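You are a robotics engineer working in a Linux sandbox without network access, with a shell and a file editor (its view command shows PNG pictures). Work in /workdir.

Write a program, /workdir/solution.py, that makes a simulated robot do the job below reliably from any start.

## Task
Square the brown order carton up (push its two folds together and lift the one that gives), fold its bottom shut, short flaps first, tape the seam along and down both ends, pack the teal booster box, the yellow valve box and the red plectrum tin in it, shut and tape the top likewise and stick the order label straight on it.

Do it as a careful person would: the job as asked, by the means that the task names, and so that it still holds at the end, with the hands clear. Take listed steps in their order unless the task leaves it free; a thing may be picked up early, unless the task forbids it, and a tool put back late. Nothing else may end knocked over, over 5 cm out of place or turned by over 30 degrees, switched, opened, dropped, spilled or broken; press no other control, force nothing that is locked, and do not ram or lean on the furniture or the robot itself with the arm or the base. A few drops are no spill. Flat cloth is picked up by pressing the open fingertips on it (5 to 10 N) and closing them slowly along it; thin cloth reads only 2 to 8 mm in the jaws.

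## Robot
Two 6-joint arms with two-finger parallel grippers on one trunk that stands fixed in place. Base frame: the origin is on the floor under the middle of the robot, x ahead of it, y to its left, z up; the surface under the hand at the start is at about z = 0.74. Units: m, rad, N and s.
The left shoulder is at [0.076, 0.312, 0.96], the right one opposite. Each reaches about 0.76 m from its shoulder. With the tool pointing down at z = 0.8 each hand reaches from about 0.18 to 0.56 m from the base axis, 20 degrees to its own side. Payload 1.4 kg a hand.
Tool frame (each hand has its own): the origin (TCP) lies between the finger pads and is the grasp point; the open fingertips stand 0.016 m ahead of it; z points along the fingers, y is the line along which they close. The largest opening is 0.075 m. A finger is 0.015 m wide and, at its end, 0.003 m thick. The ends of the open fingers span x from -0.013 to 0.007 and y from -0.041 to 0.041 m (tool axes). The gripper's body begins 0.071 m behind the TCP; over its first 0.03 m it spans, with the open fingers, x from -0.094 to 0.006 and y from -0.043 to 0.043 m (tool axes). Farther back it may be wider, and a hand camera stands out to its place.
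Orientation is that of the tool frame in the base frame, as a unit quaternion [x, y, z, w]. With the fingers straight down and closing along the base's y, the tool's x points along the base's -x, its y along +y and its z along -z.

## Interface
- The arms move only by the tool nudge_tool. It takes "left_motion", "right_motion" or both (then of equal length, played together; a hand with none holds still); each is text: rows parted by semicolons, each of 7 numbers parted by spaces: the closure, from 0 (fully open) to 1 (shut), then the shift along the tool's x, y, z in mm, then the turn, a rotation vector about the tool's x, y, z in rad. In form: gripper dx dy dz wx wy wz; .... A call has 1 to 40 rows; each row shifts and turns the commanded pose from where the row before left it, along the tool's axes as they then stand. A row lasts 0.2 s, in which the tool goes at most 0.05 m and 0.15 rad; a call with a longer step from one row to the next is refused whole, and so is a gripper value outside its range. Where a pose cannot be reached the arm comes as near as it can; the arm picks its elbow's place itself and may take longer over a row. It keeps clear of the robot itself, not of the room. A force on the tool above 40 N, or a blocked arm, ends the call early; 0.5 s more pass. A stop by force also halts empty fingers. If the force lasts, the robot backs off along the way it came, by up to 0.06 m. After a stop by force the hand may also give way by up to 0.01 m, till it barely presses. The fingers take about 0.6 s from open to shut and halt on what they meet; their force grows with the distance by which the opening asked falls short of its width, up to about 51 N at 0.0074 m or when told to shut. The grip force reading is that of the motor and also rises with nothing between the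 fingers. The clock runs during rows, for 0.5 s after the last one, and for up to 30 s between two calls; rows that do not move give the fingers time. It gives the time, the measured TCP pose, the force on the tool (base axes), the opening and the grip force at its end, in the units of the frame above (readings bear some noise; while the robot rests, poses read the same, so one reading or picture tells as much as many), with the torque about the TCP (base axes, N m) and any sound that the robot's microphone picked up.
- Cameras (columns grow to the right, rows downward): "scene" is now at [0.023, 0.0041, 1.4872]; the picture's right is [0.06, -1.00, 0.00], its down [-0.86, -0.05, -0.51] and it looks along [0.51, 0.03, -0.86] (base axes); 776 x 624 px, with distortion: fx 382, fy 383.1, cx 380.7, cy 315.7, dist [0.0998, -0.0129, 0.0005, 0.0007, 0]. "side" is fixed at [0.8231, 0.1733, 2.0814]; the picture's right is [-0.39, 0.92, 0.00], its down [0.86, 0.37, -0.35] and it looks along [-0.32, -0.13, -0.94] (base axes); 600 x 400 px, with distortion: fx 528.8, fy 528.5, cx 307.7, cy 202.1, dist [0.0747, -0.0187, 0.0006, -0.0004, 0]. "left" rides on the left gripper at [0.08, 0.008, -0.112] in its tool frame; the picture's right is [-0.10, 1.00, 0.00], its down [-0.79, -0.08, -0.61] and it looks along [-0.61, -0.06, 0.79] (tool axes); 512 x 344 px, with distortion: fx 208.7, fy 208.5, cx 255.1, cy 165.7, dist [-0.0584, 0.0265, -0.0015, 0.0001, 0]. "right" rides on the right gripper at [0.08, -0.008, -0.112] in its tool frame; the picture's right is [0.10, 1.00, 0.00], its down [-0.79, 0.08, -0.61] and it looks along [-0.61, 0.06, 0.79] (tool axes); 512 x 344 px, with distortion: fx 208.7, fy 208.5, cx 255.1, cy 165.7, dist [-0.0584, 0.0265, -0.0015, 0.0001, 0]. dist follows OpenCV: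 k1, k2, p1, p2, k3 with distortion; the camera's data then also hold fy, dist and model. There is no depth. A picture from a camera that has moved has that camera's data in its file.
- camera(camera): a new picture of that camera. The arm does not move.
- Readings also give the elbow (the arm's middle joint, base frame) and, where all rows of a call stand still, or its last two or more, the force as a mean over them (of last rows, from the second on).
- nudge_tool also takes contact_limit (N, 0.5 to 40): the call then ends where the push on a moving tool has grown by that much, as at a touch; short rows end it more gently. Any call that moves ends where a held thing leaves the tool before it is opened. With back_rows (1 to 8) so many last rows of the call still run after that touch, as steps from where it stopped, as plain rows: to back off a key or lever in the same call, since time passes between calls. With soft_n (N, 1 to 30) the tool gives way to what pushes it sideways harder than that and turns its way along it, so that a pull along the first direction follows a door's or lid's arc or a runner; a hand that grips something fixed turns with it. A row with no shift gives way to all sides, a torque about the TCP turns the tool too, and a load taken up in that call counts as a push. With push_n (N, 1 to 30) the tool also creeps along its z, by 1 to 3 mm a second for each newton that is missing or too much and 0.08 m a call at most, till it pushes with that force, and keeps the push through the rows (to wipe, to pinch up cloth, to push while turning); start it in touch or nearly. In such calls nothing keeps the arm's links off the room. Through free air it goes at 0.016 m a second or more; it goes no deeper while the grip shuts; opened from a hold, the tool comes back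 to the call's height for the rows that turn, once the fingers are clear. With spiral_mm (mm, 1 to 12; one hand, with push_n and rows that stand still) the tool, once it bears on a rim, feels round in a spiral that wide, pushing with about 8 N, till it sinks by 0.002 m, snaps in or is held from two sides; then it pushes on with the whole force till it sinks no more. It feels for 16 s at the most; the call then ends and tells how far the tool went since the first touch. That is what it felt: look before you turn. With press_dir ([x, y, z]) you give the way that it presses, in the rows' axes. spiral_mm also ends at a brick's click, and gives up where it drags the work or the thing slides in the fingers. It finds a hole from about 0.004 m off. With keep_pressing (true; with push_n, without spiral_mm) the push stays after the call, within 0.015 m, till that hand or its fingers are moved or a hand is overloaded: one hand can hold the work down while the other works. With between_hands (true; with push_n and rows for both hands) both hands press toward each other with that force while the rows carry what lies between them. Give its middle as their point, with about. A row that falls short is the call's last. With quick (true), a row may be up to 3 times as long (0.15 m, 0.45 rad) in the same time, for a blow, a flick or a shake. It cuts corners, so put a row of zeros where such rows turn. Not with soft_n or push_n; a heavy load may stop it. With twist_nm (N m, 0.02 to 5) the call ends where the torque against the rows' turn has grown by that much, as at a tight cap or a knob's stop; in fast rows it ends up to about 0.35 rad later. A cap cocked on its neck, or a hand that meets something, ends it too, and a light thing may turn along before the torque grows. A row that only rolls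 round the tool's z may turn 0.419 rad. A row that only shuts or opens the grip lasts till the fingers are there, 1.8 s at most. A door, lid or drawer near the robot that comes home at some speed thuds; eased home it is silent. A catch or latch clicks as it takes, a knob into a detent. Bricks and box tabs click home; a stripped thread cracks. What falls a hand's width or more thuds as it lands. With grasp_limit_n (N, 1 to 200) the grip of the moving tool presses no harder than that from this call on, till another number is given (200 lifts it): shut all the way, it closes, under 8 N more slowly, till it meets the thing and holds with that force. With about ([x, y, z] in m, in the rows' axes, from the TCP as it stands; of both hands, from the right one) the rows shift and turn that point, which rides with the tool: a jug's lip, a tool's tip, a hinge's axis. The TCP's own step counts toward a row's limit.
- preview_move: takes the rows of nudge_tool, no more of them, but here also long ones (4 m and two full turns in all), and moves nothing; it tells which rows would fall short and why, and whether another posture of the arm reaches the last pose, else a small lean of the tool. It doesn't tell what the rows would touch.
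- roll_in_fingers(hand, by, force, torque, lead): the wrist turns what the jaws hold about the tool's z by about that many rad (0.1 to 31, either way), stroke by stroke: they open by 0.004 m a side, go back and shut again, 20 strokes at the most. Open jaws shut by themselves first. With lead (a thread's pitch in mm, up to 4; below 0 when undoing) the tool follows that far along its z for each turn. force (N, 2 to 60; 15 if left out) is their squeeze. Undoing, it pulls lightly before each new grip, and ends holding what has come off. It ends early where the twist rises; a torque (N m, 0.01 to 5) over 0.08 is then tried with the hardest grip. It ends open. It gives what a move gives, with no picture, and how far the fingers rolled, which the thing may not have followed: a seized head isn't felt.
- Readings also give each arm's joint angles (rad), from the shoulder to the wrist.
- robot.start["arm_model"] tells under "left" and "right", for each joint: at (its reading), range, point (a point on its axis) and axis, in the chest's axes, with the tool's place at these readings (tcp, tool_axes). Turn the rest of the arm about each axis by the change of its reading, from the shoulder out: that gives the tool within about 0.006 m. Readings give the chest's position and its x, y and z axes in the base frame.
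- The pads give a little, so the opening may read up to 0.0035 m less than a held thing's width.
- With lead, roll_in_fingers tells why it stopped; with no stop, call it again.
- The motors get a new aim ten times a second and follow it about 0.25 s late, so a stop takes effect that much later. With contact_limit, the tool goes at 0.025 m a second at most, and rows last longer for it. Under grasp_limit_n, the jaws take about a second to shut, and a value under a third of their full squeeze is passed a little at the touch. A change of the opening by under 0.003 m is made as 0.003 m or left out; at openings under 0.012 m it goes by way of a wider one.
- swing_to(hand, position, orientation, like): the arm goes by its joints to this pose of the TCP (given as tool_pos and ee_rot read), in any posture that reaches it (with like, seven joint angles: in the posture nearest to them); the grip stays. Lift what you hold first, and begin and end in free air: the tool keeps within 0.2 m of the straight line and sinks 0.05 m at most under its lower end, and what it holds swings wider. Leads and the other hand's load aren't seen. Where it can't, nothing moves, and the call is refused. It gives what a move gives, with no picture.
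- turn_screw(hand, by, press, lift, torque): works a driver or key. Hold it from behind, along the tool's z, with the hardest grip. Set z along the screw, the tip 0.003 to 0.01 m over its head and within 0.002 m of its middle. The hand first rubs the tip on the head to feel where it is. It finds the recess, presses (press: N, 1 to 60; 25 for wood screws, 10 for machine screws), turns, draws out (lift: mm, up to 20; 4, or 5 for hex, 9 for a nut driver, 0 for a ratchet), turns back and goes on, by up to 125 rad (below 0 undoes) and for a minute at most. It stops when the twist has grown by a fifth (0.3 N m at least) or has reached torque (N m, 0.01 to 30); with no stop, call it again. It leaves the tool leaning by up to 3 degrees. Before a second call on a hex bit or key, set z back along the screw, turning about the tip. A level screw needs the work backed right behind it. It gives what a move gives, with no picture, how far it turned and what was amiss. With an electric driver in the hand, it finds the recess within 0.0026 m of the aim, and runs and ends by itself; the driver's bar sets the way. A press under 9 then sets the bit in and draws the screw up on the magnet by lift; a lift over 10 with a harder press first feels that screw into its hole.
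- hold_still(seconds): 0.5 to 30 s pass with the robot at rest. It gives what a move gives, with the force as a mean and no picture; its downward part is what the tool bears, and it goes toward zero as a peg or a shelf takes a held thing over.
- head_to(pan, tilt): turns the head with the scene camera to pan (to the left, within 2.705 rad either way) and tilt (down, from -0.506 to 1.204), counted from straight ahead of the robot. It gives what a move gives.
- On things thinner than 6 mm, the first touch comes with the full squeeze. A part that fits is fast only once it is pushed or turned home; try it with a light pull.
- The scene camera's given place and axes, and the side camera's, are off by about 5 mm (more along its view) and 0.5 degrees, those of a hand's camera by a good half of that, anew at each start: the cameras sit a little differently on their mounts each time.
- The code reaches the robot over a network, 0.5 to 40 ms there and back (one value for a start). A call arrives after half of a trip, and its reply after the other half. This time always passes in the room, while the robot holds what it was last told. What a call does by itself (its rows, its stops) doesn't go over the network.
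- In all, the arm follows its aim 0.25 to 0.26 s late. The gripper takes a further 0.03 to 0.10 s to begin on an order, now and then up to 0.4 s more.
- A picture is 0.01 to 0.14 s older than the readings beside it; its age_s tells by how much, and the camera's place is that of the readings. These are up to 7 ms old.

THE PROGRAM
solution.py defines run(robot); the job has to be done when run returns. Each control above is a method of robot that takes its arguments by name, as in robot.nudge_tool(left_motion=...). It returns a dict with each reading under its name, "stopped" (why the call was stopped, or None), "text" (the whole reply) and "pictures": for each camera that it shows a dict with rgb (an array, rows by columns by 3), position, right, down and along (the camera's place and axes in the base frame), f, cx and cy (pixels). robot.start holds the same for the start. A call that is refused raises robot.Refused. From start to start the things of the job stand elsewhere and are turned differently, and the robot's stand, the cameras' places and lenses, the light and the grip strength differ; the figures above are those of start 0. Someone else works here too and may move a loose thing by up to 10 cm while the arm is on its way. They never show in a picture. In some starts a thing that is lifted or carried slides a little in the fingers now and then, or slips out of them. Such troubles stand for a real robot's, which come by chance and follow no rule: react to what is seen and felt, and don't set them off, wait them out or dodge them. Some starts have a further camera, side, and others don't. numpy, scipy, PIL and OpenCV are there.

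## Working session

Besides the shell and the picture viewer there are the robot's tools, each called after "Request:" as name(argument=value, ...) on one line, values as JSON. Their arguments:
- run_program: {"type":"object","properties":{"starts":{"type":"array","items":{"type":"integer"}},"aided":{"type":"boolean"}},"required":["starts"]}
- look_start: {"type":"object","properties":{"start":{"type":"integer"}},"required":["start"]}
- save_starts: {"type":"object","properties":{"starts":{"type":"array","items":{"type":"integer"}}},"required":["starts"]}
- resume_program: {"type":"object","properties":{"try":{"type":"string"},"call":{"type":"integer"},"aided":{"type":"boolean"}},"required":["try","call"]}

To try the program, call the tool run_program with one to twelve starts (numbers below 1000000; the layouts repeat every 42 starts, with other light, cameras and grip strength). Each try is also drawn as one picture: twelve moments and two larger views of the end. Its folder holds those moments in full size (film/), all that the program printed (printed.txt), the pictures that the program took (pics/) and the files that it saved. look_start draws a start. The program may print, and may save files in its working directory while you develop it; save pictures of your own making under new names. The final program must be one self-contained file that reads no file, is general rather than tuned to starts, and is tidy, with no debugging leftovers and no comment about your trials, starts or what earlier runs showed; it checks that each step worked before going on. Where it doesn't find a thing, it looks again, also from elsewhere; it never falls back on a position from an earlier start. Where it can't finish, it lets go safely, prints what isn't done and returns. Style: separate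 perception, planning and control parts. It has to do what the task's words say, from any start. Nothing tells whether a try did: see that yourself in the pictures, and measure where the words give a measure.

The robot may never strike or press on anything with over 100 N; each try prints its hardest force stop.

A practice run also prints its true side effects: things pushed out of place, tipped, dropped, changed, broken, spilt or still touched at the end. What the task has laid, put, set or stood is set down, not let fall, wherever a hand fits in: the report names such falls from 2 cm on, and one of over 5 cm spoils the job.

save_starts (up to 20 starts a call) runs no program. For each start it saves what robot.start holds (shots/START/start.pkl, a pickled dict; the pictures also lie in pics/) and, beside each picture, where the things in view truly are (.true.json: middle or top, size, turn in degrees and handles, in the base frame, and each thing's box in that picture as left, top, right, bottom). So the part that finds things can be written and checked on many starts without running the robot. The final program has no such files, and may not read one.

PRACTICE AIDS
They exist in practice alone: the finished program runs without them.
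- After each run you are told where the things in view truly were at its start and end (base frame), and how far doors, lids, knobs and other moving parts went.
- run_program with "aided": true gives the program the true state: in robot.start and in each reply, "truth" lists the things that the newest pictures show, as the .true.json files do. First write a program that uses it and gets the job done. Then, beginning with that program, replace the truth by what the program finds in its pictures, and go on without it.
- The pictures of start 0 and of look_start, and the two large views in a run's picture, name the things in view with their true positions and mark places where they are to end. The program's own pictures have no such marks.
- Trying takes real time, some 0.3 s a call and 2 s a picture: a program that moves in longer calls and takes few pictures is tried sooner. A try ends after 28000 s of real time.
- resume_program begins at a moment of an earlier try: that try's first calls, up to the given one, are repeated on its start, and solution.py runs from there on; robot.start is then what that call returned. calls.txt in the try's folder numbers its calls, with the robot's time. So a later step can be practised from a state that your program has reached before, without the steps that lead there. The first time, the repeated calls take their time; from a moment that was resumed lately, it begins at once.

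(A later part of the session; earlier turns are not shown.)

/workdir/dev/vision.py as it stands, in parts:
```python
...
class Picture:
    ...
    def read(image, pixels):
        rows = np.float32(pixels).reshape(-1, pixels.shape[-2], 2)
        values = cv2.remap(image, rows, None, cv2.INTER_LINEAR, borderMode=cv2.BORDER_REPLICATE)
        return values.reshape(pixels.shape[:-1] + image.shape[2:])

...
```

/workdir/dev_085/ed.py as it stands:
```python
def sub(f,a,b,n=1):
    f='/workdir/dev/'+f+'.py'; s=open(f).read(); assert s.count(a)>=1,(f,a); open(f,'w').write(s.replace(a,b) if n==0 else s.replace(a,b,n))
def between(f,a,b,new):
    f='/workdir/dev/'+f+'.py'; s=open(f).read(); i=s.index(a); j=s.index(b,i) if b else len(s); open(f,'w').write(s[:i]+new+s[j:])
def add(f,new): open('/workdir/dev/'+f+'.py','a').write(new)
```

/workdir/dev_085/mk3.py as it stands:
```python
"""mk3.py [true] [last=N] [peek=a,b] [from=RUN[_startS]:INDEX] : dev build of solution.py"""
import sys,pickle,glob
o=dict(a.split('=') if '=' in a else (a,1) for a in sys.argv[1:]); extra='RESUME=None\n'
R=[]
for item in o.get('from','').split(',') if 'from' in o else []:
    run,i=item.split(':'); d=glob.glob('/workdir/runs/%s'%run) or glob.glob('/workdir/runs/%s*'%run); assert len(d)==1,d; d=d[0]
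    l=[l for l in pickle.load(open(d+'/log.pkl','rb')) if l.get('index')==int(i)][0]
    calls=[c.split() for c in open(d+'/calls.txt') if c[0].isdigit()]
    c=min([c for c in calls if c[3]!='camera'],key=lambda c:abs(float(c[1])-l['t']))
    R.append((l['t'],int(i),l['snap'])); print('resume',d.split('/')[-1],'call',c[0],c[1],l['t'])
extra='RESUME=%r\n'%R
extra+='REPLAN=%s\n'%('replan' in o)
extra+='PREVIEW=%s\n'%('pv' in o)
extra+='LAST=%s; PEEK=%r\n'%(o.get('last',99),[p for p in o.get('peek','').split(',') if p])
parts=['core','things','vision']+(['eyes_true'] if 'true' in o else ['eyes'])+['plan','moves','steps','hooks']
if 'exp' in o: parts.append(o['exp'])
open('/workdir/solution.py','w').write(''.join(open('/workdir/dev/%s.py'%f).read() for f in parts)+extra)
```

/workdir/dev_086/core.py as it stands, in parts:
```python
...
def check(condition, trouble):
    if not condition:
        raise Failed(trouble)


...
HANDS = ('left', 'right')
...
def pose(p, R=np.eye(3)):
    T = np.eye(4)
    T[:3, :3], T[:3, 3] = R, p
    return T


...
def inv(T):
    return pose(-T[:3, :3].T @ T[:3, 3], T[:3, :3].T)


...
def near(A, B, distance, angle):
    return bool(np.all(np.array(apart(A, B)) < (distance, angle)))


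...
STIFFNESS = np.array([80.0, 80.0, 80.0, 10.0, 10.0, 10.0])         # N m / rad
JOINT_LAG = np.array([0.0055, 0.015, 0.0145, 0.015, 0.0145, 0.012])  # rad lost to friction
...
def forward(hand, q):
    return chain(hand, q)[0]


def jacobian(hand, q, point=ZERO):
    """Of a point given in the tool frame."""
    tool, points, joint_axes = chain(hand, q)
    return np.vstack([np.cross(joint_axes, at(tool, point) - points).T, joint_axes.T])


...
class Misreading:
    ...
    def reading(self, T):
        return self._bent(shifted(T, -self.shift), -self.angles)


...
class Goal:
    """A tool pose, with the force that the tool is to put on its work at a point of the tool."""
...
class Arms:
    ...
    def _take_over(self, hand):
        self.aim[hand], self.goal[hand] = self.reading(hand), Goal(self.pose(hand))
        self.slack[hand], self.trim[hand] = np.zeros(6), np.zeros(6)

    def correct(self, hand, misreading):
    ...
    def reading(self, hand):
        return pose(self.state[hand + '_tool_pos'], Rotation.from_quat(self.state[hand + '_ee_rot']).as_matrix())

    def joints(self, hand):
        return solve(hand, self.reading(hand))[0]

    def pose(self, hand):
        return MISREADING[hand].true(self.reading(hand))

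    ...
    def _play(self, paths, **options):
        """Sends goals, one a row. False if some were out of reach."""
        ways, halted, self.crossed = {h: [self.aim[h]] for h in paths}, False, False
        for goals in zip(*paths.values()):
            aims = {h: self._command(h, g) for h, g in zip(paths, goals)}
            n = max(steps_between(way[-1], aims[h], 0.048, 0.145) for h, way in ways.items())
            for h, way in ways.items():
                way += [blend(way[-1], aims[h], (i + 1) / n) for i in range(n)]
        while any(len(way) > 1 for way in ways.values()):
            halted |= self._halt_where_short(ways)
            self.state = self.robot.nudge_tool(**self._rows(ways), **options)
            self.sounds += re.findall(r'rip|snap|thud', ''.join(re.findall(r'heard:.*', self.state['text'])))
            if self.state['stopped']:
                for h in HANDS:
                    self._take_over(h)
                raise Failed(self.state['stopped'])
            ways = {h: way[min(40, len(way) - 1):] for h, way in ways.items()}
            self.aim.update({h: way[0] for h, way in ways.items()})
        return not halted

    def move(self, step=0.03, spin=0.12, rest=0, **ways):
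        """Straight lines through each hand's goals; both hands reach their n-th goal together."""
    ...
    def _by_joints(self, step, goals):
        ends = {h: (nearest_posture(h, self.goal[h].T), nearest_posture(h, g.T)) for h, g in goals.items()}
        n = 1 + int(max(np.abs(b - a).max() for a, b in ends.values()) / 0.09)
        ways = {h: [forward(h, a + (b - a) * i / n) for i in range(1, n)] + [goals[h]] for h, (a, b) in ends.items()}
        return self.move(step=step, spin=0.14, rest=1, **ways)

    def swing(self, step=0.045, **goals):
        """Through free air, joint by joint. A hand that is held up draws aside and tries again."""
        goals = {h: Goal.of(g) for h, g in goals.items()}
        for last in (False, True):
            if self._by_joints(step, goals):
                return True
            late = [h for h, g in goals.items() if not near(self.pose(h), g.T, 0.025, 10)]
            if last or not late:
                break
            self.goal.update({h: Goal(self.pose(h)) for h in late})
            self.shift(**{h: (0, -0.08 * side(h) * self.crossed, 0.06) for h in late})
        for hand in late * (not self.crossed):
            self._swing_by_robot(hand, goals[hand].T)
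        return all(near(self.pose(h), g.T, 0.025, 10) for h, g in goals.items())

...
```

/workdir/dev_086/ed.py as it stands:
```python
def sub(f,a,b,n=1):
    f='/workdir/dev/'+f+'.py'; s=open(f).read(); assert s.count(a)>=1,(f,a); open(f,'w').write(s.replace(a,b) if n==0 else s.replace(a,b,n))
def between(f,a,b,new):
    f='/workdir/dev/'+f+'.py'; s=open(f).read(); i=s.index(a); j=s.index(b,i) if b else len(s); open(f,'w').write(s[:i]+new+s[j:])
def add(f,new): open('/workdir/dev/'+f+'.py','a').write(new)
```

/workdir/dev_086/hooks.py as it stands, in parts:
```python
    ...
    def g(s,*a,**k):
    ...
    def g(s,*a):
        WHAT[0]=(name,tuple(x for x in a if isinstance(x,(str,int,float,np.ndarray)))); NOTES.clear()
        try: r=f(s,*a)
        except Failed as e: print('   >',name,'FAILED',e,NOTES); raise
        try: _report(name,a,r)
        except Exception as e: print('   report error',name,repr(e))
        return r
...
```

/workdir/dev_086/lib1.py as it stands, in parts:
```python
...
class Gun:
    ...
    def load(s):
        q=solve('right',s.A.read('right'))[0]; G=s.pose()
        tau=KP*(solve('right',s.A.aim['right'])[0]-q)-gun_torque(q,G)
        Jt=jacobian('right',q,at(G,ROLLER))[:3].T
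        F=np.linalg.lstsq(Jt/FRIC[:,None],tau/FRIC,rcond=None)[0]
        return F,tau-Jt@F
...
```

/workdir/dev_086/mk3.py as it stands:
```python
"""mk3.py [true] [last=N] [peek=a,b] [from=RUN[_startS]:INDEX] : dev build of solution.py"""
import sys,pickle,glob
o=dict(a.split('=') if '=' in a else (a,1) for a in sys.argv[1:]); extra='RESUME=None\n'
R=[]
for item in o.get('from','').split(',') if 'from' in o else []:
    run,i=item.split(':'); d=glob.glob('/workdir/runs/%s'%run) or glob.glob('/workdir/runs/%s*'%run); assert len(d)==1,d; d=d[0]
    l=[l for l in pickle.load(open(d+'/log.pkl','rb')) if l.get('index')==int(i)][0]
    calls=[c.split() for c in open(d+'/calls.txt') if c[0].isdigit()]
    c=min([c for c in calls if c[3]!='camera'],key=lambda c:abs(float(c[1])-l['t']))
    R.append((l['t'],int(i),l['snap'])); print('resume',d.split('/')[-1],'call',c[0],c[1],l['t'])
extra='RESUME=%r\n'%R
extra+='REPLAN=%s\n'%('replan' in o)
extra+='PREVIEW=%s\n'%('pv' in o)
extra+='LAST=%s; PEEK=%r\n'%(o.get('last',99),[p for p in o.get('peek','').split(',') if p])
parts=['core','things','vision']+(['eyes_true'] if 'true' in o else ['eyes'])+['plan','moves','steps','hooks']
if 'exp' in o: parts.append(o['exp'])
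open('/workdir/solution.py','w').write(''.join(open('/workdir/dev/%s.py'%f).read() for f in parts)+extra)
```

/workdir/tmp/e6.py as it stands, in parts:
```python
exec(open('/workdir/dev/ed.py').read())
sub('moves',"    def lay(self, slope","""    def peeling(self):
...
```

```bash
cd /workdir && python3 - <<'E'
exec(open('/workdir/dev/ed.py').read())
sub('core','''        self.aim[hand], self.goal[hand] = self.reading(hand), Goal(self.pose(hand))
        self.slack[hand], self.trim[hand] = np.zeros(6), np.zeros(6)
''','''        """The robot has made the measured pose its command. A load has since drawn the arm down from there."""
        q, (weight, centre) = self.joints(hand), self.load[hand]
        sag = jacobian(hand, q, centre)[2] * weight / STIFFNESS
        self.aim[hand] = forward(hand, q + sag - np.clip(sag, -JOINT_LAG, JOINT_LAG)) @ inv(forward(hand, q)) @ self.reading(hand)
        self.goal[hand], self.slack[hand], self.trim[hand] = Goal(self.pose(hand)), np.zeros(6), np.zeros(6)
''')
sub('core','''        return self.move(step=step, spin=0.14, rest=1, **ways)
''','''        try:
            return self.move(step=step, spin=0.14, rest=1, **ways)
        except Failed as stop:
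            check('blocked;' in str(stop), str(stop))                # an arm that hangs far below its command may count as blocked
            return False
''')
sub('core','''                for h in HANDS:
                    self._take_over(h)
                raise''','''                for h in HANDS:
                    self._take_over(h)
                self.unsure.update(h for h in HANDS if self.load[h][0])
                raise''')
sub('core','near(self.pose(h), g.T, 0.025, 10)','near(self.pose(h), g.T, 0.03, 10)',0)
E
python3 dev/mk3.py last=5 from=086_start24:5 && python3 dev/lint.py
```

```text
resume 086_start24 call 270 409.0 409.0
undefined experiment in run
unknown attrs {'__dict__'}
unused ['PREVIEW'] []
```

Request:
resume_program(try="086_start24", call=270, aided=true)

```text
start 24: the program ran to its end; ended at 830 s after 321 calls; force stops 0; side effects: none; picture: runs/089_start24/film.png
truly, at the start (base frame, m): brown order carton middle [0.443, -0.028, 0.742], turned -96.0 degrees; teal booster box middle [0.353, 0.281, 0.765], turned -122.0 degrees; brown order carton inside top [0.399, -0.023, 0.818], turned -96.0 degrees; yellow valve box middle [0.424, 0.237, 0.764], turned -122.0 degrees; red plectrum tin middle [0.494, 0.194, 0.755], turned -122.0 degrees; order label middle [0.671, -0.228, 0.815], turned -91.0 degrees; brown order carton back bottom flap middle [0.34, -0.168, 0.751], turned to 0.0 degrees (shut 90.0, open 0.0); order tray middle [0.423, 0.238, 0.746], turned -122.0 degrees; brown order carton front bottom flap middle [0.355, -0.019, 0.742], turned to 0.0 degrees (shut 90.0, open 0.0); brown order carton right bottom flap middle [0.341, -0.204, 0.744], turned to -0.0 degrees (shut 90.0,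 open 0.0); brown order carton back wall middle [0.429, -0.177, 0.751], turned to 178.0 degrees (shut 90.0, open 0.0); brown order carton left bottom flap middle [0.362, 0.016, 0.748], turned to 0.0 degrees (shut 90.0, open 0.0); brown order carton left wall middle [0.447, 0.007, 0.748], turned to 2.0 degrees (shut 90.0, open 0.0); brown order carton back top flap middle [0.517, -0.186, 0.751], turned to 0.0 degrees (shut 90.0, open 0.0); brown order carton front top flap middle [0.532, -0.037, 0.742], turned to 0.0 degrees (shut 90.0, open 0.0); brown order carton left top flap middle [0.531, -0.001, 0.748], turned to 0.0 degrees (shut 90.0, open 0.0)
truly, at the end (base frame, m): brown order carton middle [0.377, -0.091, 0.866], turned -32.0 degrees; teal booster box middle [0.353, 0.281, 0.765], turned -122.0 degrees; brown order carton inside top [0.418, -0.026, 0.911], turned -32.0 degrees; yellow valve box middle [0.424, 0.237, 0.764], turned -122.0 degrees; red plectrum tin middle [0.494, 0.194, 0.755], turned -122.0 degrees; order label middle [0.671, -0.228, 0.815], turned -91.0 degrees; cress seedling middle [0.25, -0.72, 0.913], turned 80.0 degrees; kitchen scale tare button middle [0.544, 0.545, 0.899], slid to -0.0 (shut 0.0, open 0.002); order tray middle [0.423, 0.238, 0.746], turned -122.0 degrees; red tape gun middle [0.488, -0.433, 0.769], turned 45.0 degrees; moisture meter middle [-0.081, -0.718, 0.873], turned 170.0 degrees; brown order carton front bottom flap middle [0.393, -0.065, 0.94], turned to 53.2 degrees (shut 90.0, open 0.0); brown order carton left wall middle [0.325, 0.032, 0.866], turned to 87.4 degrees (shut 90.0, open 0.0)
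truly, parts that move: brown order carton back bottom flap turns from 90 (shut) to 0 (open) degrees: 0 at the start, 0 to 89.4 on the way, 53.1 at the end; brown order carton front bottom flap turns from 90 (shut) to 0 (open) degrees: 0 at the start, 0 to 90.3 on the way, 53.2 at the end; brown order carton right bottom flap turns from 90 (shut) to 0 (open) degrees: -0 at the start, -0 to 93 on the way, 93 at the end; brown order carton back wall turns from 90 (shut) to 0 (open) degrees: 178 at the start, 92.5 to 178 on the way, 92.6 at the end; brown order carton left bottom flap turns from 90 (shut) to 0 (open) degrees: 0 at the start, 0 to 90.3 on the way, 90.2 at the end; brown order carton left wall turns from 90 (shut) to 0 (open) degrees: 2 at the start, 2 to 87.5 on the way, 87.4 at the end; brown order carton back top flap turns from 90 (shut) to 0 (open) degrees: 0 at the start, 0 to 3 on the way, 1.4 at the end; brown order carton front top flap turns from 90 (shut) to 0 (open) degrees: 0 at the start, -0.3 to 1.7 on the way, 0.2 at the end
5:    RETRY 459.8 stopped in row 7 (right hand): the arm was blocked; the commanded pose is now the measured one
5:    RETRY 541.1 stopped in row 7 (right hand): the arm was blocked; the commanded pose is now the measured one
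5:    RETRY 602.2 stopped in row 7 (right hand): the arm was blocked; the commanded pose is now the measured one
5:    RETRY 662.2 stopped in row 7 (right hand): the arm was blocked; the commanded pose is now the measured one
5:    RETRY 722.4 stopped in row 7 (right hand): the arm was blocked; the commanded pose is now the measured one
5:    RETRY 802.1 stopped in row 7 (right hand): the arm was blocked; the commanded pose is now the measured one
5: FAILED 5:taping the bottom stopped in row 7 (right hand): the arm was blocked; the commanded pose is now the measured one
```

```bash
cd /workdir && grep -vE "^   (width|> gun |> carton)" runs/089_start24/detail.txt | sed 's/the commanded pose.*//' | cut -c1-150 | head -70
```

```text
5:taping the bottom 409.0 real 0
   > gun_at_hand 414.4 [ 407 -418  765] 1 err [ 5 -1 -4] 1 1.0 1.0 1.0
   > gun_at_hand 440.9 [ 460 -498  768] 44 err [ 5  2 -1] 0 1.0 1.0 1.0
  ! 454.2 stopped in row 29 (right hand): the arm was blocked; 
  ! 459.8 stopped in row 7 (right hand): the arm was blocked; 
   RETRY 459.8 stopped in row 7 (right hand): the arm was blocked; 
  ! 461.6 stopped in row 4 (right hand): the arm was blocked; 
   lost aim right (np.float64(0.017857555051292554), np.float64(4.118194213409192))
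   > gun_at_hand 495.9 [ 449 -504  764] 44 err [ 8  0 -5] 0 1.0 1.0 1.0
   > gun_at_hand 521.8 [ 459 -499  767] 45 err [ 5  2 -2] 1 1.0 1.0 1.0
  ! 535.8 stopped in row 29 (right hand): the arm was blocked; 
  ! 541.1 stopped in row 7 (right hand): the arm was blocked; 
   RETRY 541.1 stopped in row 7 (right hand): the arm was blocked; 
   lost aim right (np.float64(0.011299044408958302), np.float64(1.7007901484089303))
   > gun_at_hand 583.1 [ 456 -508  767] 45 err [ 5  1 -2] 0 1.0 1.0 1.0
  ! 596.6 stopped in row 29 (right hand): the arm was blocked; 
  ! 602.2 stopped in row 7 (right hand): the arm was blocked; 
   RETRY 602.2 stopped in row 7 (right hand): the arm was blocked; 
   lost aim right (np.float64(0.006764520827363795), np.float64(1.0879541731275288))
   > gun_at_hand 643.5 [ 455 -506  767] 45 err [ 6  2 -2] 1 1.0 1.0 1.0
  ! 656.9 stopped in row 29 (right hand): the arm was blocked; 
  ! 662.2 stopped in row 7 (right hand): the arm was blocked; 
   RETRY 662.2 stopped in row 7 (right hand): the arm was blocked; 
   lost aim right (np.float64(0.009843237990737634), np.float64(1.3671420458074406))
   > gun_at_hand 703.5 [ 463 -504  767] 44 err [ 5  2 -2] 0 1.0 1.0 1.0
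  ! 717.0 stopped in row 29 (right hand): the arm was blocked; 
  ! 722.4 stopped in row 7 (right hand): the arm was blocked; 
   RETRY 722.4 stopped in row 7 (right hand): the arm was blocked; 
   lost aim right (np.float64(0.01183632533614516), np.float64(2.588291122298181))
   > gun_at_hand 759.0 [ 454 -509  763] 46 err [ 9  1 -6] 0 1.0 1.0 1.0
   > gun_at_hand 783.3 [ 457 -500  767] 45 err [ 5  2 -2] 0 1.0 1.0 1.0
  ! 797.0 stopped in row 29 (right hand): the arm was blocked; 
  ! 802.1 stopped in row 7 (right hand): the arm was blocked; 
   RETRY 802.1 stopped in row 7 (right hand): the arm was blocked; 
  ! 803.9 stopped in row 4 (right hand): the arm was blocked; 
   lost aim right (np.float64(0.018313401107083394), np.float64(3.841382750666169))
FAILED 5:taping the bottom stopped in row 7 (right hand): the arm was blocked; 
```

```bash
cd /workdir; wc dev/*.py | tail -30; python3 dev/mk3.py peek=short,turn,pack,label && python3 dev/lint.py && time python3 dev/smoke.py | tail -20
```

```text
    10     34    609 dev/lg.py
    10     35    753 dev/lg2.py
    14     60    924 dev/lg3.py
    89    264   4374 dev/lib0.py
   173    587   9745 dev/lib1.py
    15    124   1409 dev/lint.py
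    22     90   1132 dev/mk.py
    21     95   1113 dev/mk2.py
    17     98   1182 dev/mk3.py
    17     63    935 dev/mont.py
   449   3489  24701 dev/moves.py
   131    966   7075 dev/plan.py
     8     28    592 dev/q.py
    46     97   2388 dev/s1.py
    18     49    934 dev/s2.py
    15     38    716 dev/s3.py
    10     26    597 dev/s4.py
    50    218   3201 dev/smoke.py
   619   2754  31696 dev/steps.py
    12     40    536 dev/stiff.py
    12     30    611 dev/stiff2.py
    26    249   1713 dev/things.py
   503   3541  27888 dev/vision.py
    45    178   3053 dev/vt.py
    24     76   1640 dev/x1.py
    28    136   2050 dev/x2.py
    29     97   1908 dev/x3.py
    15     39   1083 dev/x4.py
    24     74   1446 dev/x5.py
  4824  23250 263540 total
undefined experiment in run
unknown attrs {'__dict__'}
unused ['PREVIEW'] []
check: a long flap is stuck
check: a long flap did not stay folded
check: the tape gun is stuck
check: the tape tore
check: the carton did not swing right round
check: the carton could not be brought to its place
check: the hand missed the teal booster box
check: the hand missed the yellow valve box
14 END 1230.9 real 45
done 45
3:putting the tape gun back 1122.3 real 37
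   width 0.02
14:sticking the label on 1135.9 real 38
   plan [0.42 0.04] 10.0 -1 0 0.0056
   plan [0.4  0.02] 20.0 1 0 0.0
   plan [0.46 0.04] 30.0 1 0 0.0106
   pinch 1192.5 miss [-2  3  1] [0 0 0] F [ 0 -1  0] [-4 -2  2]
   width 0.02
END 1230.9 real 45

real	0m45.514s
user	0m45.192s
sys	0m0.681s
```

```bash
cd /workdir; cat dev/core.py
```

```text
import collections
import contextlib
import functools
import itertools
import re

import cv2
import numpy as np
from scipy.spatial.distance import cdist
from scipy.spatial.transform import Rotation


class Failed(Exception):
    """A step did not work."""


def check(condition, trouble):
    if not condition:
        raise Failed(trouble)


# ======================================================================================
# Geometry
# ======================================================================================
X, Y, Z = np.eye(3)
ZERO = np.zeros(3)
HANDS = ('left', 'right')
TABLE = 0.74


def sin(deg):
    return np.sin(np.radians(deg))


def cos(deg):
    return np.cos(np.radians(deg))


def unit(v):
    return np.asarray(v, float) / np.linalg.norm(v)


def heading(deg):
    return np.array([cos(deg), sin(deg), 0.0])


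def bearing(v):
    return float(np.degrees(np.arctan2(v[1], v[0])))


def wrap(deg, period=360):
    return (deg + period / 2) % period - period / 2


def turn(axis, deg):
    return Rotation.from_rotvec(unit(axis) * np.radians(deg)).as_matrix()


def rotvec(R):
    return Rotation.from_matrix(R).as_rotvec()


def axes(z, x=None, y=None):
    """The rotation with this z axis whose x (or y) axis lies nearest to the given one."""
    z = unit(z)
    x = np.cross(y, z) if x is None else np.asarray(x, float)
    x = unit(x - z * (x @ z))
    return np.column_stack([x, np.cross(z, x), z])


def pose(p, R=np.eye(3)):
    T = np.eye(4)
    T[:3, :3], T[:3, 3] = R, p
    return T


def flat_pose(x, y, deg, z=TABLE):
    return pose([x, y, z], turn(Z, deg))


def yaw_of(T):
    return bearing(T[:3, 0])


def inv(T):
    return pose(-T[:3, :3].T @ T[:3, 3], T[:3, :3].T)


def at(T, p):
    return np.asarray(p, float) @ T[:3, :3].T + T[:3, 3]


def shifted(T, d):
    return pose(T[:3, 3] + d, T[:3, :3])


def blend(A, B, f):
    spin = Rotation.from_rotvec(f * rotvec(A[:3, :3].T @ B[:3, :3])).as_matrix()
    return pose(A[:3, 3] + f * (B[:3, 3] - A[:3, 3]), A[:3, :3] @ spin)


def apart(A, B):
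    """Distance and angle (degrees) between two poses."""
    return np.linalg.norm(A[:3, 3] - B[:3, 3]), np.degrees(np.linalg.norm(rotvec(A[:3, :3].T @ B[:3, :3])))


def near(A, B, distance, angle):
    return bool(np.all(np.array(apart(A, B)) < (distance, angle)))


def corners(low, high):
    return np.array([[x, y, z] for x in (low[0], high[0]) for y in (low[1], high[1]) for z in (low[2], high[2])])


def outside(beyond):
    """The distance from a box, given how far a point lies beyond each of its faces. Below zero inside it."""
    return np.linalg.norm(np.maximum(beyond, 0), axis=-1) + np.minimum(beyond.max(axis=-1), 0)


def gap_to_line(point, start, end):
    part = np.clip((point - start) @ (end - start) / ((end - start) @ (end - start)), 0, 1)
    return np.linalg.norm(point - start - part * (end - start))


def steps_between(A, B, step, spin):
    distance, angle = apart(A, B)
    return max(1, int(np.ceil(max(distance / step, np.radians(angle) / spin))))


# ======================================================================================
# The robot's arms
# ======================================================================================
LOW = np.array([-2.583, -1.536, 0.40, -1.536, 0.035, -2.059])
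HIGH = np.array([3.019, 2.059, 3.054, 1.536, 3.107, 2.059])
UPPER_ARM, FOREARM, ELBOW_CRANK = 0.264, 0.25224, 0.24018
STIFFNESS = np.array([80.0, 80.0, 80.0, 10.0, 10.0, 10.0])         # N m / rad
JOINT_LAG = np.array([0.0055, 0.015, 0.0145, 0.015, 0.0145, 0.012])  # rad lost to friction
JOINT_SAG = np.array([0.0, 0.002, 0.003, 0.0, 0.0, 0.0])
JOINT_DOUBT = np.array([0.6, 1.2, 1.2, 0.15, 0.15, 0.12])           # N m of friction
ARM_RADIUS = 0.06
POST_ANGLE = 1.69                                                  # of the first joint, beyond which an arm nears the head's post
JAWS = 0.075
PINCHED = 0.001                                                    # the jaws read more than this on card
NO_LOAD = (0.0, ZERO)
NAIL = np.array([-0.003, 0.0, 0.016])                              # middle of the fingertips, tool frame
HAND_BALLS = np.array([[x, y, -0.085, 0.026] for x in (-0.07, -0.02) for y in (-0.022, 0.022)]       # middle, radius
                      + [[-0.028, 0, -0.04, 0.026], [-0.008, 0, -0.005, 0.012], [-0.044, 0, -0.125, 0.033],
                         [-0.044, 0, -0.166, 0.04], [0.08, 0, -0.112, 0.02], [0.035, 0, -0.125, 0.012]])


def side(hand):
    return 1 if hand == 'right' else -1


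def other_hand(hand):
    return HANDS[hand == 'left']


def shoulder(hand):
    return np.array([0.06, -0.3 * side(hand), 0.9601])


def solve(hand, T, offsets=0.0):
    """Joint angles for a tool pose, less these offsets, and by how much they stay within the limits."""
    s, x, z = side(hand), T[:3, 0], T[:3, 2]
    rel = T[:3, 3] - 0.1663 * z - 0.044 * x - shoulder(hand)
    azimuth = np.arctan2(rel[1], rel[0])
    out, across = heading(np.degrees(azimuth)), heading(np.degrees(azimuth) + 90)
    yaw, pitch = np.arcsin(np.clip(z @ across, -1, 1)), np.arctan2(-z[2], z @ out)
    x0 = np.cross(across, out * np.cos(pitch) - Z * np.sin(pitch))
    roll = np.arctan2(x @ np.cross(z, x0), x @ x0)
    r, up = np.hypot(rel[0], rel[1]) - 0.02 - 0.074 * np.cos(pitch), rel[2] + 0.074 * np.sin(pitch)
    a, b, span = UPPER_ARM, FOREARM, np.hypot(r, up)
    d = np.clip(span, 0.02, a + b - 1e-6)
    q2 = np.arctan2(r, up) - np.arccos(np.clip((a * a + d * d - b * b) / (2 * a * d), -1, 1))
    q3 = np.pi - np.arccos(np.clip((a * a + b * b - d * d) / (2 * a * b), -1, 1)) + ELBOW_CRANK
    q = np.array([s * azimuth, q2, q3, pitch - q2 - q3 + np.pi / 2, np.pi / 2 - s * yaw, s * roll]) - offsets
    return q, min((q - LOW).min(), (HIGH - q).min(), (a + b - span - 0.005) * 8)


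def chain(hand, q):
    """The tool pose, a point on each joint's axis, and those axes."""
    s = side(hand)
    out, across = heading(np.degrees(s * q[0])), heading(np.degrees(s * q[0]) + 90)

    def pitched(angle):
        return out * np.cos(angle) - Z * np.sin(angle)

    base = shoulder(hand)
    second = base + 0.02 * out
    elbow = second + UPPER_ARM * pitched(q[1] - np.pi / 2)
    fourth = elbow + FOREARM * pitched(q[1] + q[2] - np.pi / 2 - ELBOW_CRANK)
    d = pitched(q[1] + q[2] + q[3] - np.pi / 2)
    wrist, yaw = fourth + 0.074 * d, -s * (q[4] - np.pi / 2)
    z, x0 = d * np.cos(yaw) + across * np.sin(yaw), np.cross(across, d)
    x = x0 * np.cos(s * q[5]) + np.cross(z, x0) * np.sin(s * q[5])
    tool = pose(wrist + 0.1663 * z + 0.044 * x, np.column_stack([x, np.cross(z, x), z]))
    return tool, np.array([base, second, elbow, fourth, wrist, wrist]), np.array([s * Z, across, across, across, s * x0, s * z])


def forward(hand, q):
    return chain(hand, q)[0]


def jacobian(hand, q, point=ZERO):
    """Of a point given in the tool frame."""
    tool, points, joint_axes = chain(hand, q)
    return np.vstack([np.cross(joint_axes, at(tool, point) - points).T, joint_axes.T])


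def nearest_posture(hand, T):
    """The joint angles for a pose. Beyond their limits the tool tilts, so that the fingertips still get to their place."""
    q, margin = solve(hand, T)
    low, high = LOW + 0.04, HIGH - 0.04
    for _ in range(4 * (margin < 0.04)):
        q = np.clip(q, low, high)
        J, error = jacobian(hand, q, NAIL)[:3] * (1, 1, 1, 1, 1, 0), at(T, NAIL) - at(forward(hand, q), NAIL)
        J = J * np.where(error @ J > 0, q < high, q > low)
        q = q + np.clip(J.T @ np.linalg.solve(J @ J.T + 3e-4 * np.eye(3), error), -0.15, 0.15)
    return np.clip(q, low, high)


class Misreading:
    """How an arm's readings are off: by an angle in each joint, and by a shift. In the arm's usual posture the two
    nearly cancel at the TCP. The numbers are the six angles in degrees, and what is left there."""
    USUAL = np.array([0.0, 0.45, 1.8, 0.9, 1.57, 0.0])
    DOUBT = (0.7, 0.5, 0.7, 2.5, 1.8, 2.5, 0.005, 0.004, 0.004)

    def __init__(self, hand, numbers=np.zeros(9)):
        self.hand, self.angles = hand, np.radians(numbers[:6])
        self.shift = numbers[6:9] - jacobian(hand, self.USUAL)[:3] @ self.angles

    def _bent(self, T, angles):
        q = solve(self.hand, T)[0]
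        return forward(self.hand, q + angles) @ inv(forward(self.hand, q)) @ T

    def true(self, reading):
        return shifted(self._bent(reading, self.angles), self.shift)

    def reading(self, T):
        return self._bent(shifted(T, -self.shift), -self.angles)


MISREADING = {hand: Misreading(hand) for hand in HANDS}             # measured anew in each run


def leeway(hand, T):
    """By how much the joints, as they are read, stay within their limits at a true pose."""
    return solve(hand, shifted(T, -MISREADING[hand].shift), MISREADING[hand].angles)[1]


def balls_of(T):
    """The middles of the balls that make up a hand."""
    return at(T, HAND_BALLS[:, :3])


def gap_between_arms(left, right):
    """With the tools at these poses. The hands themselves may be close."""
    def arm(hand, T):
        joints = chain(hand, nearest_posture(hand, T))[1]
        return np.linspace(joints[1:4], joints[2:5], 8).reshape(-1, 3)

    a, b = arm('left', left), arm('right', right)
    return min(cdist(a, np.vstack([b, balls_of(right)])).min(), cdist(balls_of(left), b).min()) - 1.5 * ARM_RADIUS


def pointing(towards, pitch):
    """The tool pointing this way over the table and so many degrees downward, with its camera underneath."""
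    return axes(cos(pitch) * towards - sin(pitch) * Z, x=-sin(pitch) * towards - cos(pitch) * Z)


def reach(hand, places, R, point=NAIL):
    """The least margin to the joint limits with a point of the tool at these places."""
    return min(leeway(hand, pose(p - R @ point, R)) for p in np.atleast_2d(places))


def eased(hand, places, R, point=NAIL, margin=0.08, axis=None):
    """The orientation, turned as little as the arm needs to reach all these places: forward or back, or about an axis."""
    if axis is None:
        axis = np.cross(np.mean(np.atleast_2d(places), axis=0) - shoulder(hand), Z)
    options = [turn(axis, deg) @ R for deg in sorted(range(-46, 47, 2), key=abs)]
    for option in options:
        if reach(hand, places, option, point) >= margin:
            return option
    return max(options, key=lambda option: reach(hand, places, option, point))


class Goal:
    """A tool pose, with the force that the tool is to put on its work at a point of the tool."""

    def __init__(self, T, force=ZERO, point=NAIL, torque=ZERO):
        self.T = T
        self.wrench = np.concatenate([force, np.cross(T[:3, :3] @ point, force) + torque])

    @classmethod
    def of(cls, goal):
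        return goal if isinstance(goal, cls) else cls(goal)

    def towards(self, other, f):
        wrench = self.wrench + f * (other.wrench - self.wrench)
        return Goal(blend(self.T, other.T, f), wrench[:3], ZERO, wrench[3:])

    def shifted(self, d):
        return Goal(shifted(self.T, d), self.wrench[:3], ZERO, self.wrench[3:])


def touch(place, R, force=ZERO, point=NAIL):
    """The goal that brings a point of the tool to a place."""
    return Goal(pose(place - R @ point, R), force, point)


class Arms:
    """Drives both arms. The joints are springs with friction, so the command leads each goal by the deflection that its
    force, the load in the hand and the friction will cause. Goals are true poses; aims are as the robot reads them."""

    def __init__(self, robot):
        self.robot, self.state = robot, robot.start
        MISREADING.update({h: Misreading(h) for h in HANDS})
        self.aim, self.goal, self.slack, self.trim = {}, {}, {}, {}
        self.opening = {h: JAWS for h in HANDS}
        self.load = dict.fromkeys(HANDS, NO_LOAD)
        self.sounds, self.crossed, self.unsure = [], False, set()
        for hand in HANDS:
            self._take_over(hand)

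    def _take_over(self, hand):
        """The robot has made the measured pose its command. A load has since drawn the arm down from there."""
        q, (weight, centre) = self.joints(hand), self.load[hand]
        sag = jacobian(hand, q, centre)[2] * weight / STIFFNESS
        self.aim[hand] = forward(hand, q + sag - np.clip(sag, -JOINT_LAG, JOINT_LAG)) @ inv(forward(hand, q)) @ self.reading(hand)
        self.goal[hand], self.slack[hand], self.trim[hand] = Goal(self.pose(hand)), np.zeros(6), np.zeros(6)

    def correct(self, hand, misreading):
        MISREADING[hand] = misreading
        self.goal[hand] = Goal(self.pose(hand))

    def reading(self, hand):
        return pose(self.state[hand + '_tool_pos'], Rotation.from_quat(self.state[hand + '_ee_rot']).as_matrix())

    def joints(self, hand):
        return solve(hand, self.reading(hand))[0]

    def pose(self, hand):
        return MISREADING[hand].true(self.reading(hand))

    def _posture(self, hand, goal):
        return nearest_posture(hand, MISREADING[hand].reading(goal.T))

    def tip(self, hand, point=NAIL):
        return at(self.pose(hand), point)

    def width(self, hand):
        return self.state[hand + '_width']

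    def _lead(self, hand, q, wrench):
        """The command that holds the joints at these angles."""
        weight, centre = self.load[hand]
        torque = jacobian(hand, q).T @ wrench + jacobian(hand, q, centre)[2] * weight
        q = q + torque / STIFFNESS + JOINT_LAG * self.slack[hand] - JOINT_SAG + self.trim[hand]
        return forward(hand, np.clip(q, LOW + 0.02, HIGH - 0.02))

    def _command(self, hand, goal):
        q, before = self._posture(hand, goal), self._posture(hand, self.goal[hand])
        self.goal[hand] = goal
        self.slack[hand] = np.clip(self.slack[hand] + (q - before) / 0.004, -1, 1)
        return self._lead(hand, q, goal.wrench)

    def _rows(self, ways):
        def row(hand, D):
            return ' '.join('%.5f' % v for v in (1 - self.opening[hand] / JAWS, *D[:3, 3] * 1000, *rotvec(D[:3, :3])))

        return {h + '_motion': ';'.join(row(h, inv(A) @ B) for A, B in zip(way, way[1:41])) for h, way in ways.items()}

    def _halt_where_short(self, ways):
        """The robot would silently change a command that it cannot follow, so a hand stops just before such a row."""
        halted = set()
        for _ in ways:
            text = self.robot.preview_move(**self._rows(ways))['text']
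            found = re.findall(r'(left|right) hand would fall short: row (\d+)', text)
            self.crossed |= 'the other arm' in text
            short = [(int(row), hand) for hand, row in found if hand in ways and hand not in halted]
            if not short:
                break
            row, hand = min(short)
            ways[hand][row:] = [ways[hand][row - 1]] * len(ways[hand][row:])
            halted.add(hand)
        return bool(halted)

    def _play(self, paths, **options):
        """Sends goals, one a row. False if some were out of reach."""
        ways, halted, self.crossed = {h: [self.aim[h]] for h in paths}, False, False
        for goals in zip(*paths.values()):
            aims = {h: self._command(h, g) for h, g in zip(paths, goals)}
            n = max(steps_between(way[-1], aims[h], 0.048, 0.145) for h, way in ways.items())
            for h, way in ways.items():
                way += [blend(way[-1], aims[h], (i + 1) / n) for i in range(n)]
        while any(len(way) > 1 for way in ways.values()):
            halted |= self._halt_where_short(ways)
            self.state = self.robot.nudge_tool(**self._rows(ways), **options)
            self.sounds += re.findall(r'rip|snap|thud', ''.join(re.findall(r'heard:.*', self.state['text'])))
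            if self.state['stopped']:
                for h in HANDS:
                    self._take_over(h)
                self.unsure.update(h for h in HANDS if self.load[h][0])
                raise Failed(self.state['stopped'])
            ways = {h: way[min(40, len(way) - 1):] for h, way in ways.items()}
            self.aim.update({h: way[0] for h, way in ways.items()})
        return not halted

    def move(self, step=0.03, spin=0.12, rest=0, **ways):
        """Straight lines through each hand's goals; both hands reach their n-th goal together."""
        given = {h: ways.pop(h) for h in HANDS if h in ways}
        given = {h: [Goal.of(g) for g in (w if isinstance(w, list) else [w])] for h, w in given.items()}
        paths = {h: [self.goal[h]] for h in given}
        for k in range(max(map(len, given.values()))):
            legs = {h: (paths[h][-1], w[min(k, len(w) - 1)]) for h, w in given.items()}
            n = max(max(steps_between(a.T, b.T, step, spin), int(np.ceil(np.linalg.norm((a.wrench - b.wrench)[:3]) / 3)))
                    for a, b in legs.values())
            for h, (a, b) in legs.items():
                paths[h] += [a.towards(b, (i + 1) / n) for i in range(n)]
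        return self._play({h: p[1:] + p[-1:] * rest for h, p in paths.items()}, **ways)

    def both(self, stages, **options):
        return self.move(**{h: [stage[h] for stage in stages] for h in HANDS}, **options)

    def _by_joints(self, step, goals):
        ends = {h: (nearest_posture(h, self.goal[h].T), nearest_posture(h, g.T)) for h, g in goals.items()}
        n = 1 + int(max(np.abs(b - a).max() for a, b in ends.values()) / 0.09)
        ways = {h: [forward(h, a + (b - a) * i / n) for i in range(1, n)] + [goals[h]] for h, (a, b) in ends.items()}
        try:
            return self.move(step=step, spin=0.14, rest=1, **ways)
        except Failed as stop:
            check('blocked;' in str(stop), str(stop))                # an arm that hangs far below its command may count as blocked
            return False

    def swing(self, step=0.045, **goals):
        """Through free air, joint by joint. A hand that is held up draws aside and tries again."""
        goals = {h: Goal.of(g) for h, g in goals.items()}
        for last in (False, True):
            if self._by_joints(step, goals):
                return True
            late = [h for h, g in goals.items() if not near(self.pose(h), g.T, 0.03, 10)]
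            if last or not late:
                break
            self.goal.update({h: Goal(self.pose(h)) for h in late})
            self.shift(**{h: (0, -0.08 * side(h) * self.crossed, 0.06) for h in late})
        for hand in late * (not self.crossed):
            self._swing_by_robot(hand, goals[hand].T)
        return all(near(self.pose(h), g.T, 0.03, 10) for h, g in goals.items())

    def _swing_by_robot(self, hand, T):
        """Lets the robot find the way where it would not follow the rows."""
        end = MISREADING[hand].reading(T)
        try:
            self.state = self.robot.swing_to(hand=hand, position=list(end[:3, 3]),
                                             orientation=list(Rotation.from_matrix(end[:3, :3]).as_quat()))
        except self.robot.Refused:
            return
        self._take_over(hand)
        self.unsure.add(hand)
        if not self.state['stopped']:
            self.find_aim(hand)
            self.move(rest=1, **{hand: T})

    def find_aim(self, hand):
        """In free air the command can be told from where the joints stand."""
        self.aim[hand] = self._lead(hand, self.joints(hand), np.zeros(6))

    def shift(self, step=0.03, **offsets):
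        """Moves on from the last goals, without their forces."""
        return self.move(step=step, **{h: shifted(self.goal[h].T, d) for h, d in offsets.items()})

    def jaws(self, rest=1, grasp_limit_n=None, **openings):
        self.opening.update(openings)
        options = {'grasp_limit_n': grasp_limit_n} if grasp_limit_n else {}
        return self._play({h: [self.goal[h]] * rest for h in openings}, **options)

    def wait(self, seconds):
        self.state = self.robot.hold_still(seconds=seconds)

    def insist(self, hand, gain=0.8, most=(0.06, 0.06, 0.06, 0.2, 0.2, 0.1)):
        """Adds what the joints still lack to the commands that follow."""
        lack = self._posture(hand, self.goal[hand]) - self.joints(hand)
        self.trim[hand] = np.clip(self.trim[hand] + gain * lack, -np.array(most), most)

    def strive(self, within=0.004, rounds=3, step=0.012, **goals):
        """Goes to the goals against something that yields, pushing harder for as long as a tip falls short."""
        self.move(step=step, rest=1, **goals)
        for _ in range(rounds):
            short = max(np.linalg.norm(self.miss(h)) for h in goals)
            for hand in goals:
                self.insist(hand)
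            if short < within:
                return True
            self.move(rest=1, **goals)
        return False

    def relax(self):
        self.trim = {h: np.zeros(6) for h in HANDS}

    def miss(self, hand, point=NAIL):
        """Where the point is, from where it should be."""
        return self.tip(hand, point) - at(self.goal[hand].T, point)

    def force(self, hand, point=NAIL):
        """What the hand puts on its work at that point, judged by how far the joints lag."""
        q = self.joints(hand)
        weight, centre = self.load[hand]
        lag = solve(hand, self.aim[hand])[0] - q - 0.7 * JOINT_LAG * self.slack[hand] + JOINT_SAG
        torque = STIFFNESS * lag - jacobian(hand, q, centre)[2] * weight
        return np.linalg.lstsq(jacobian(hand, q, point)[:3].T / JOINT_DOUBT[:, None], torque / JOINT_DOUBT, rcond=None)[0]
```

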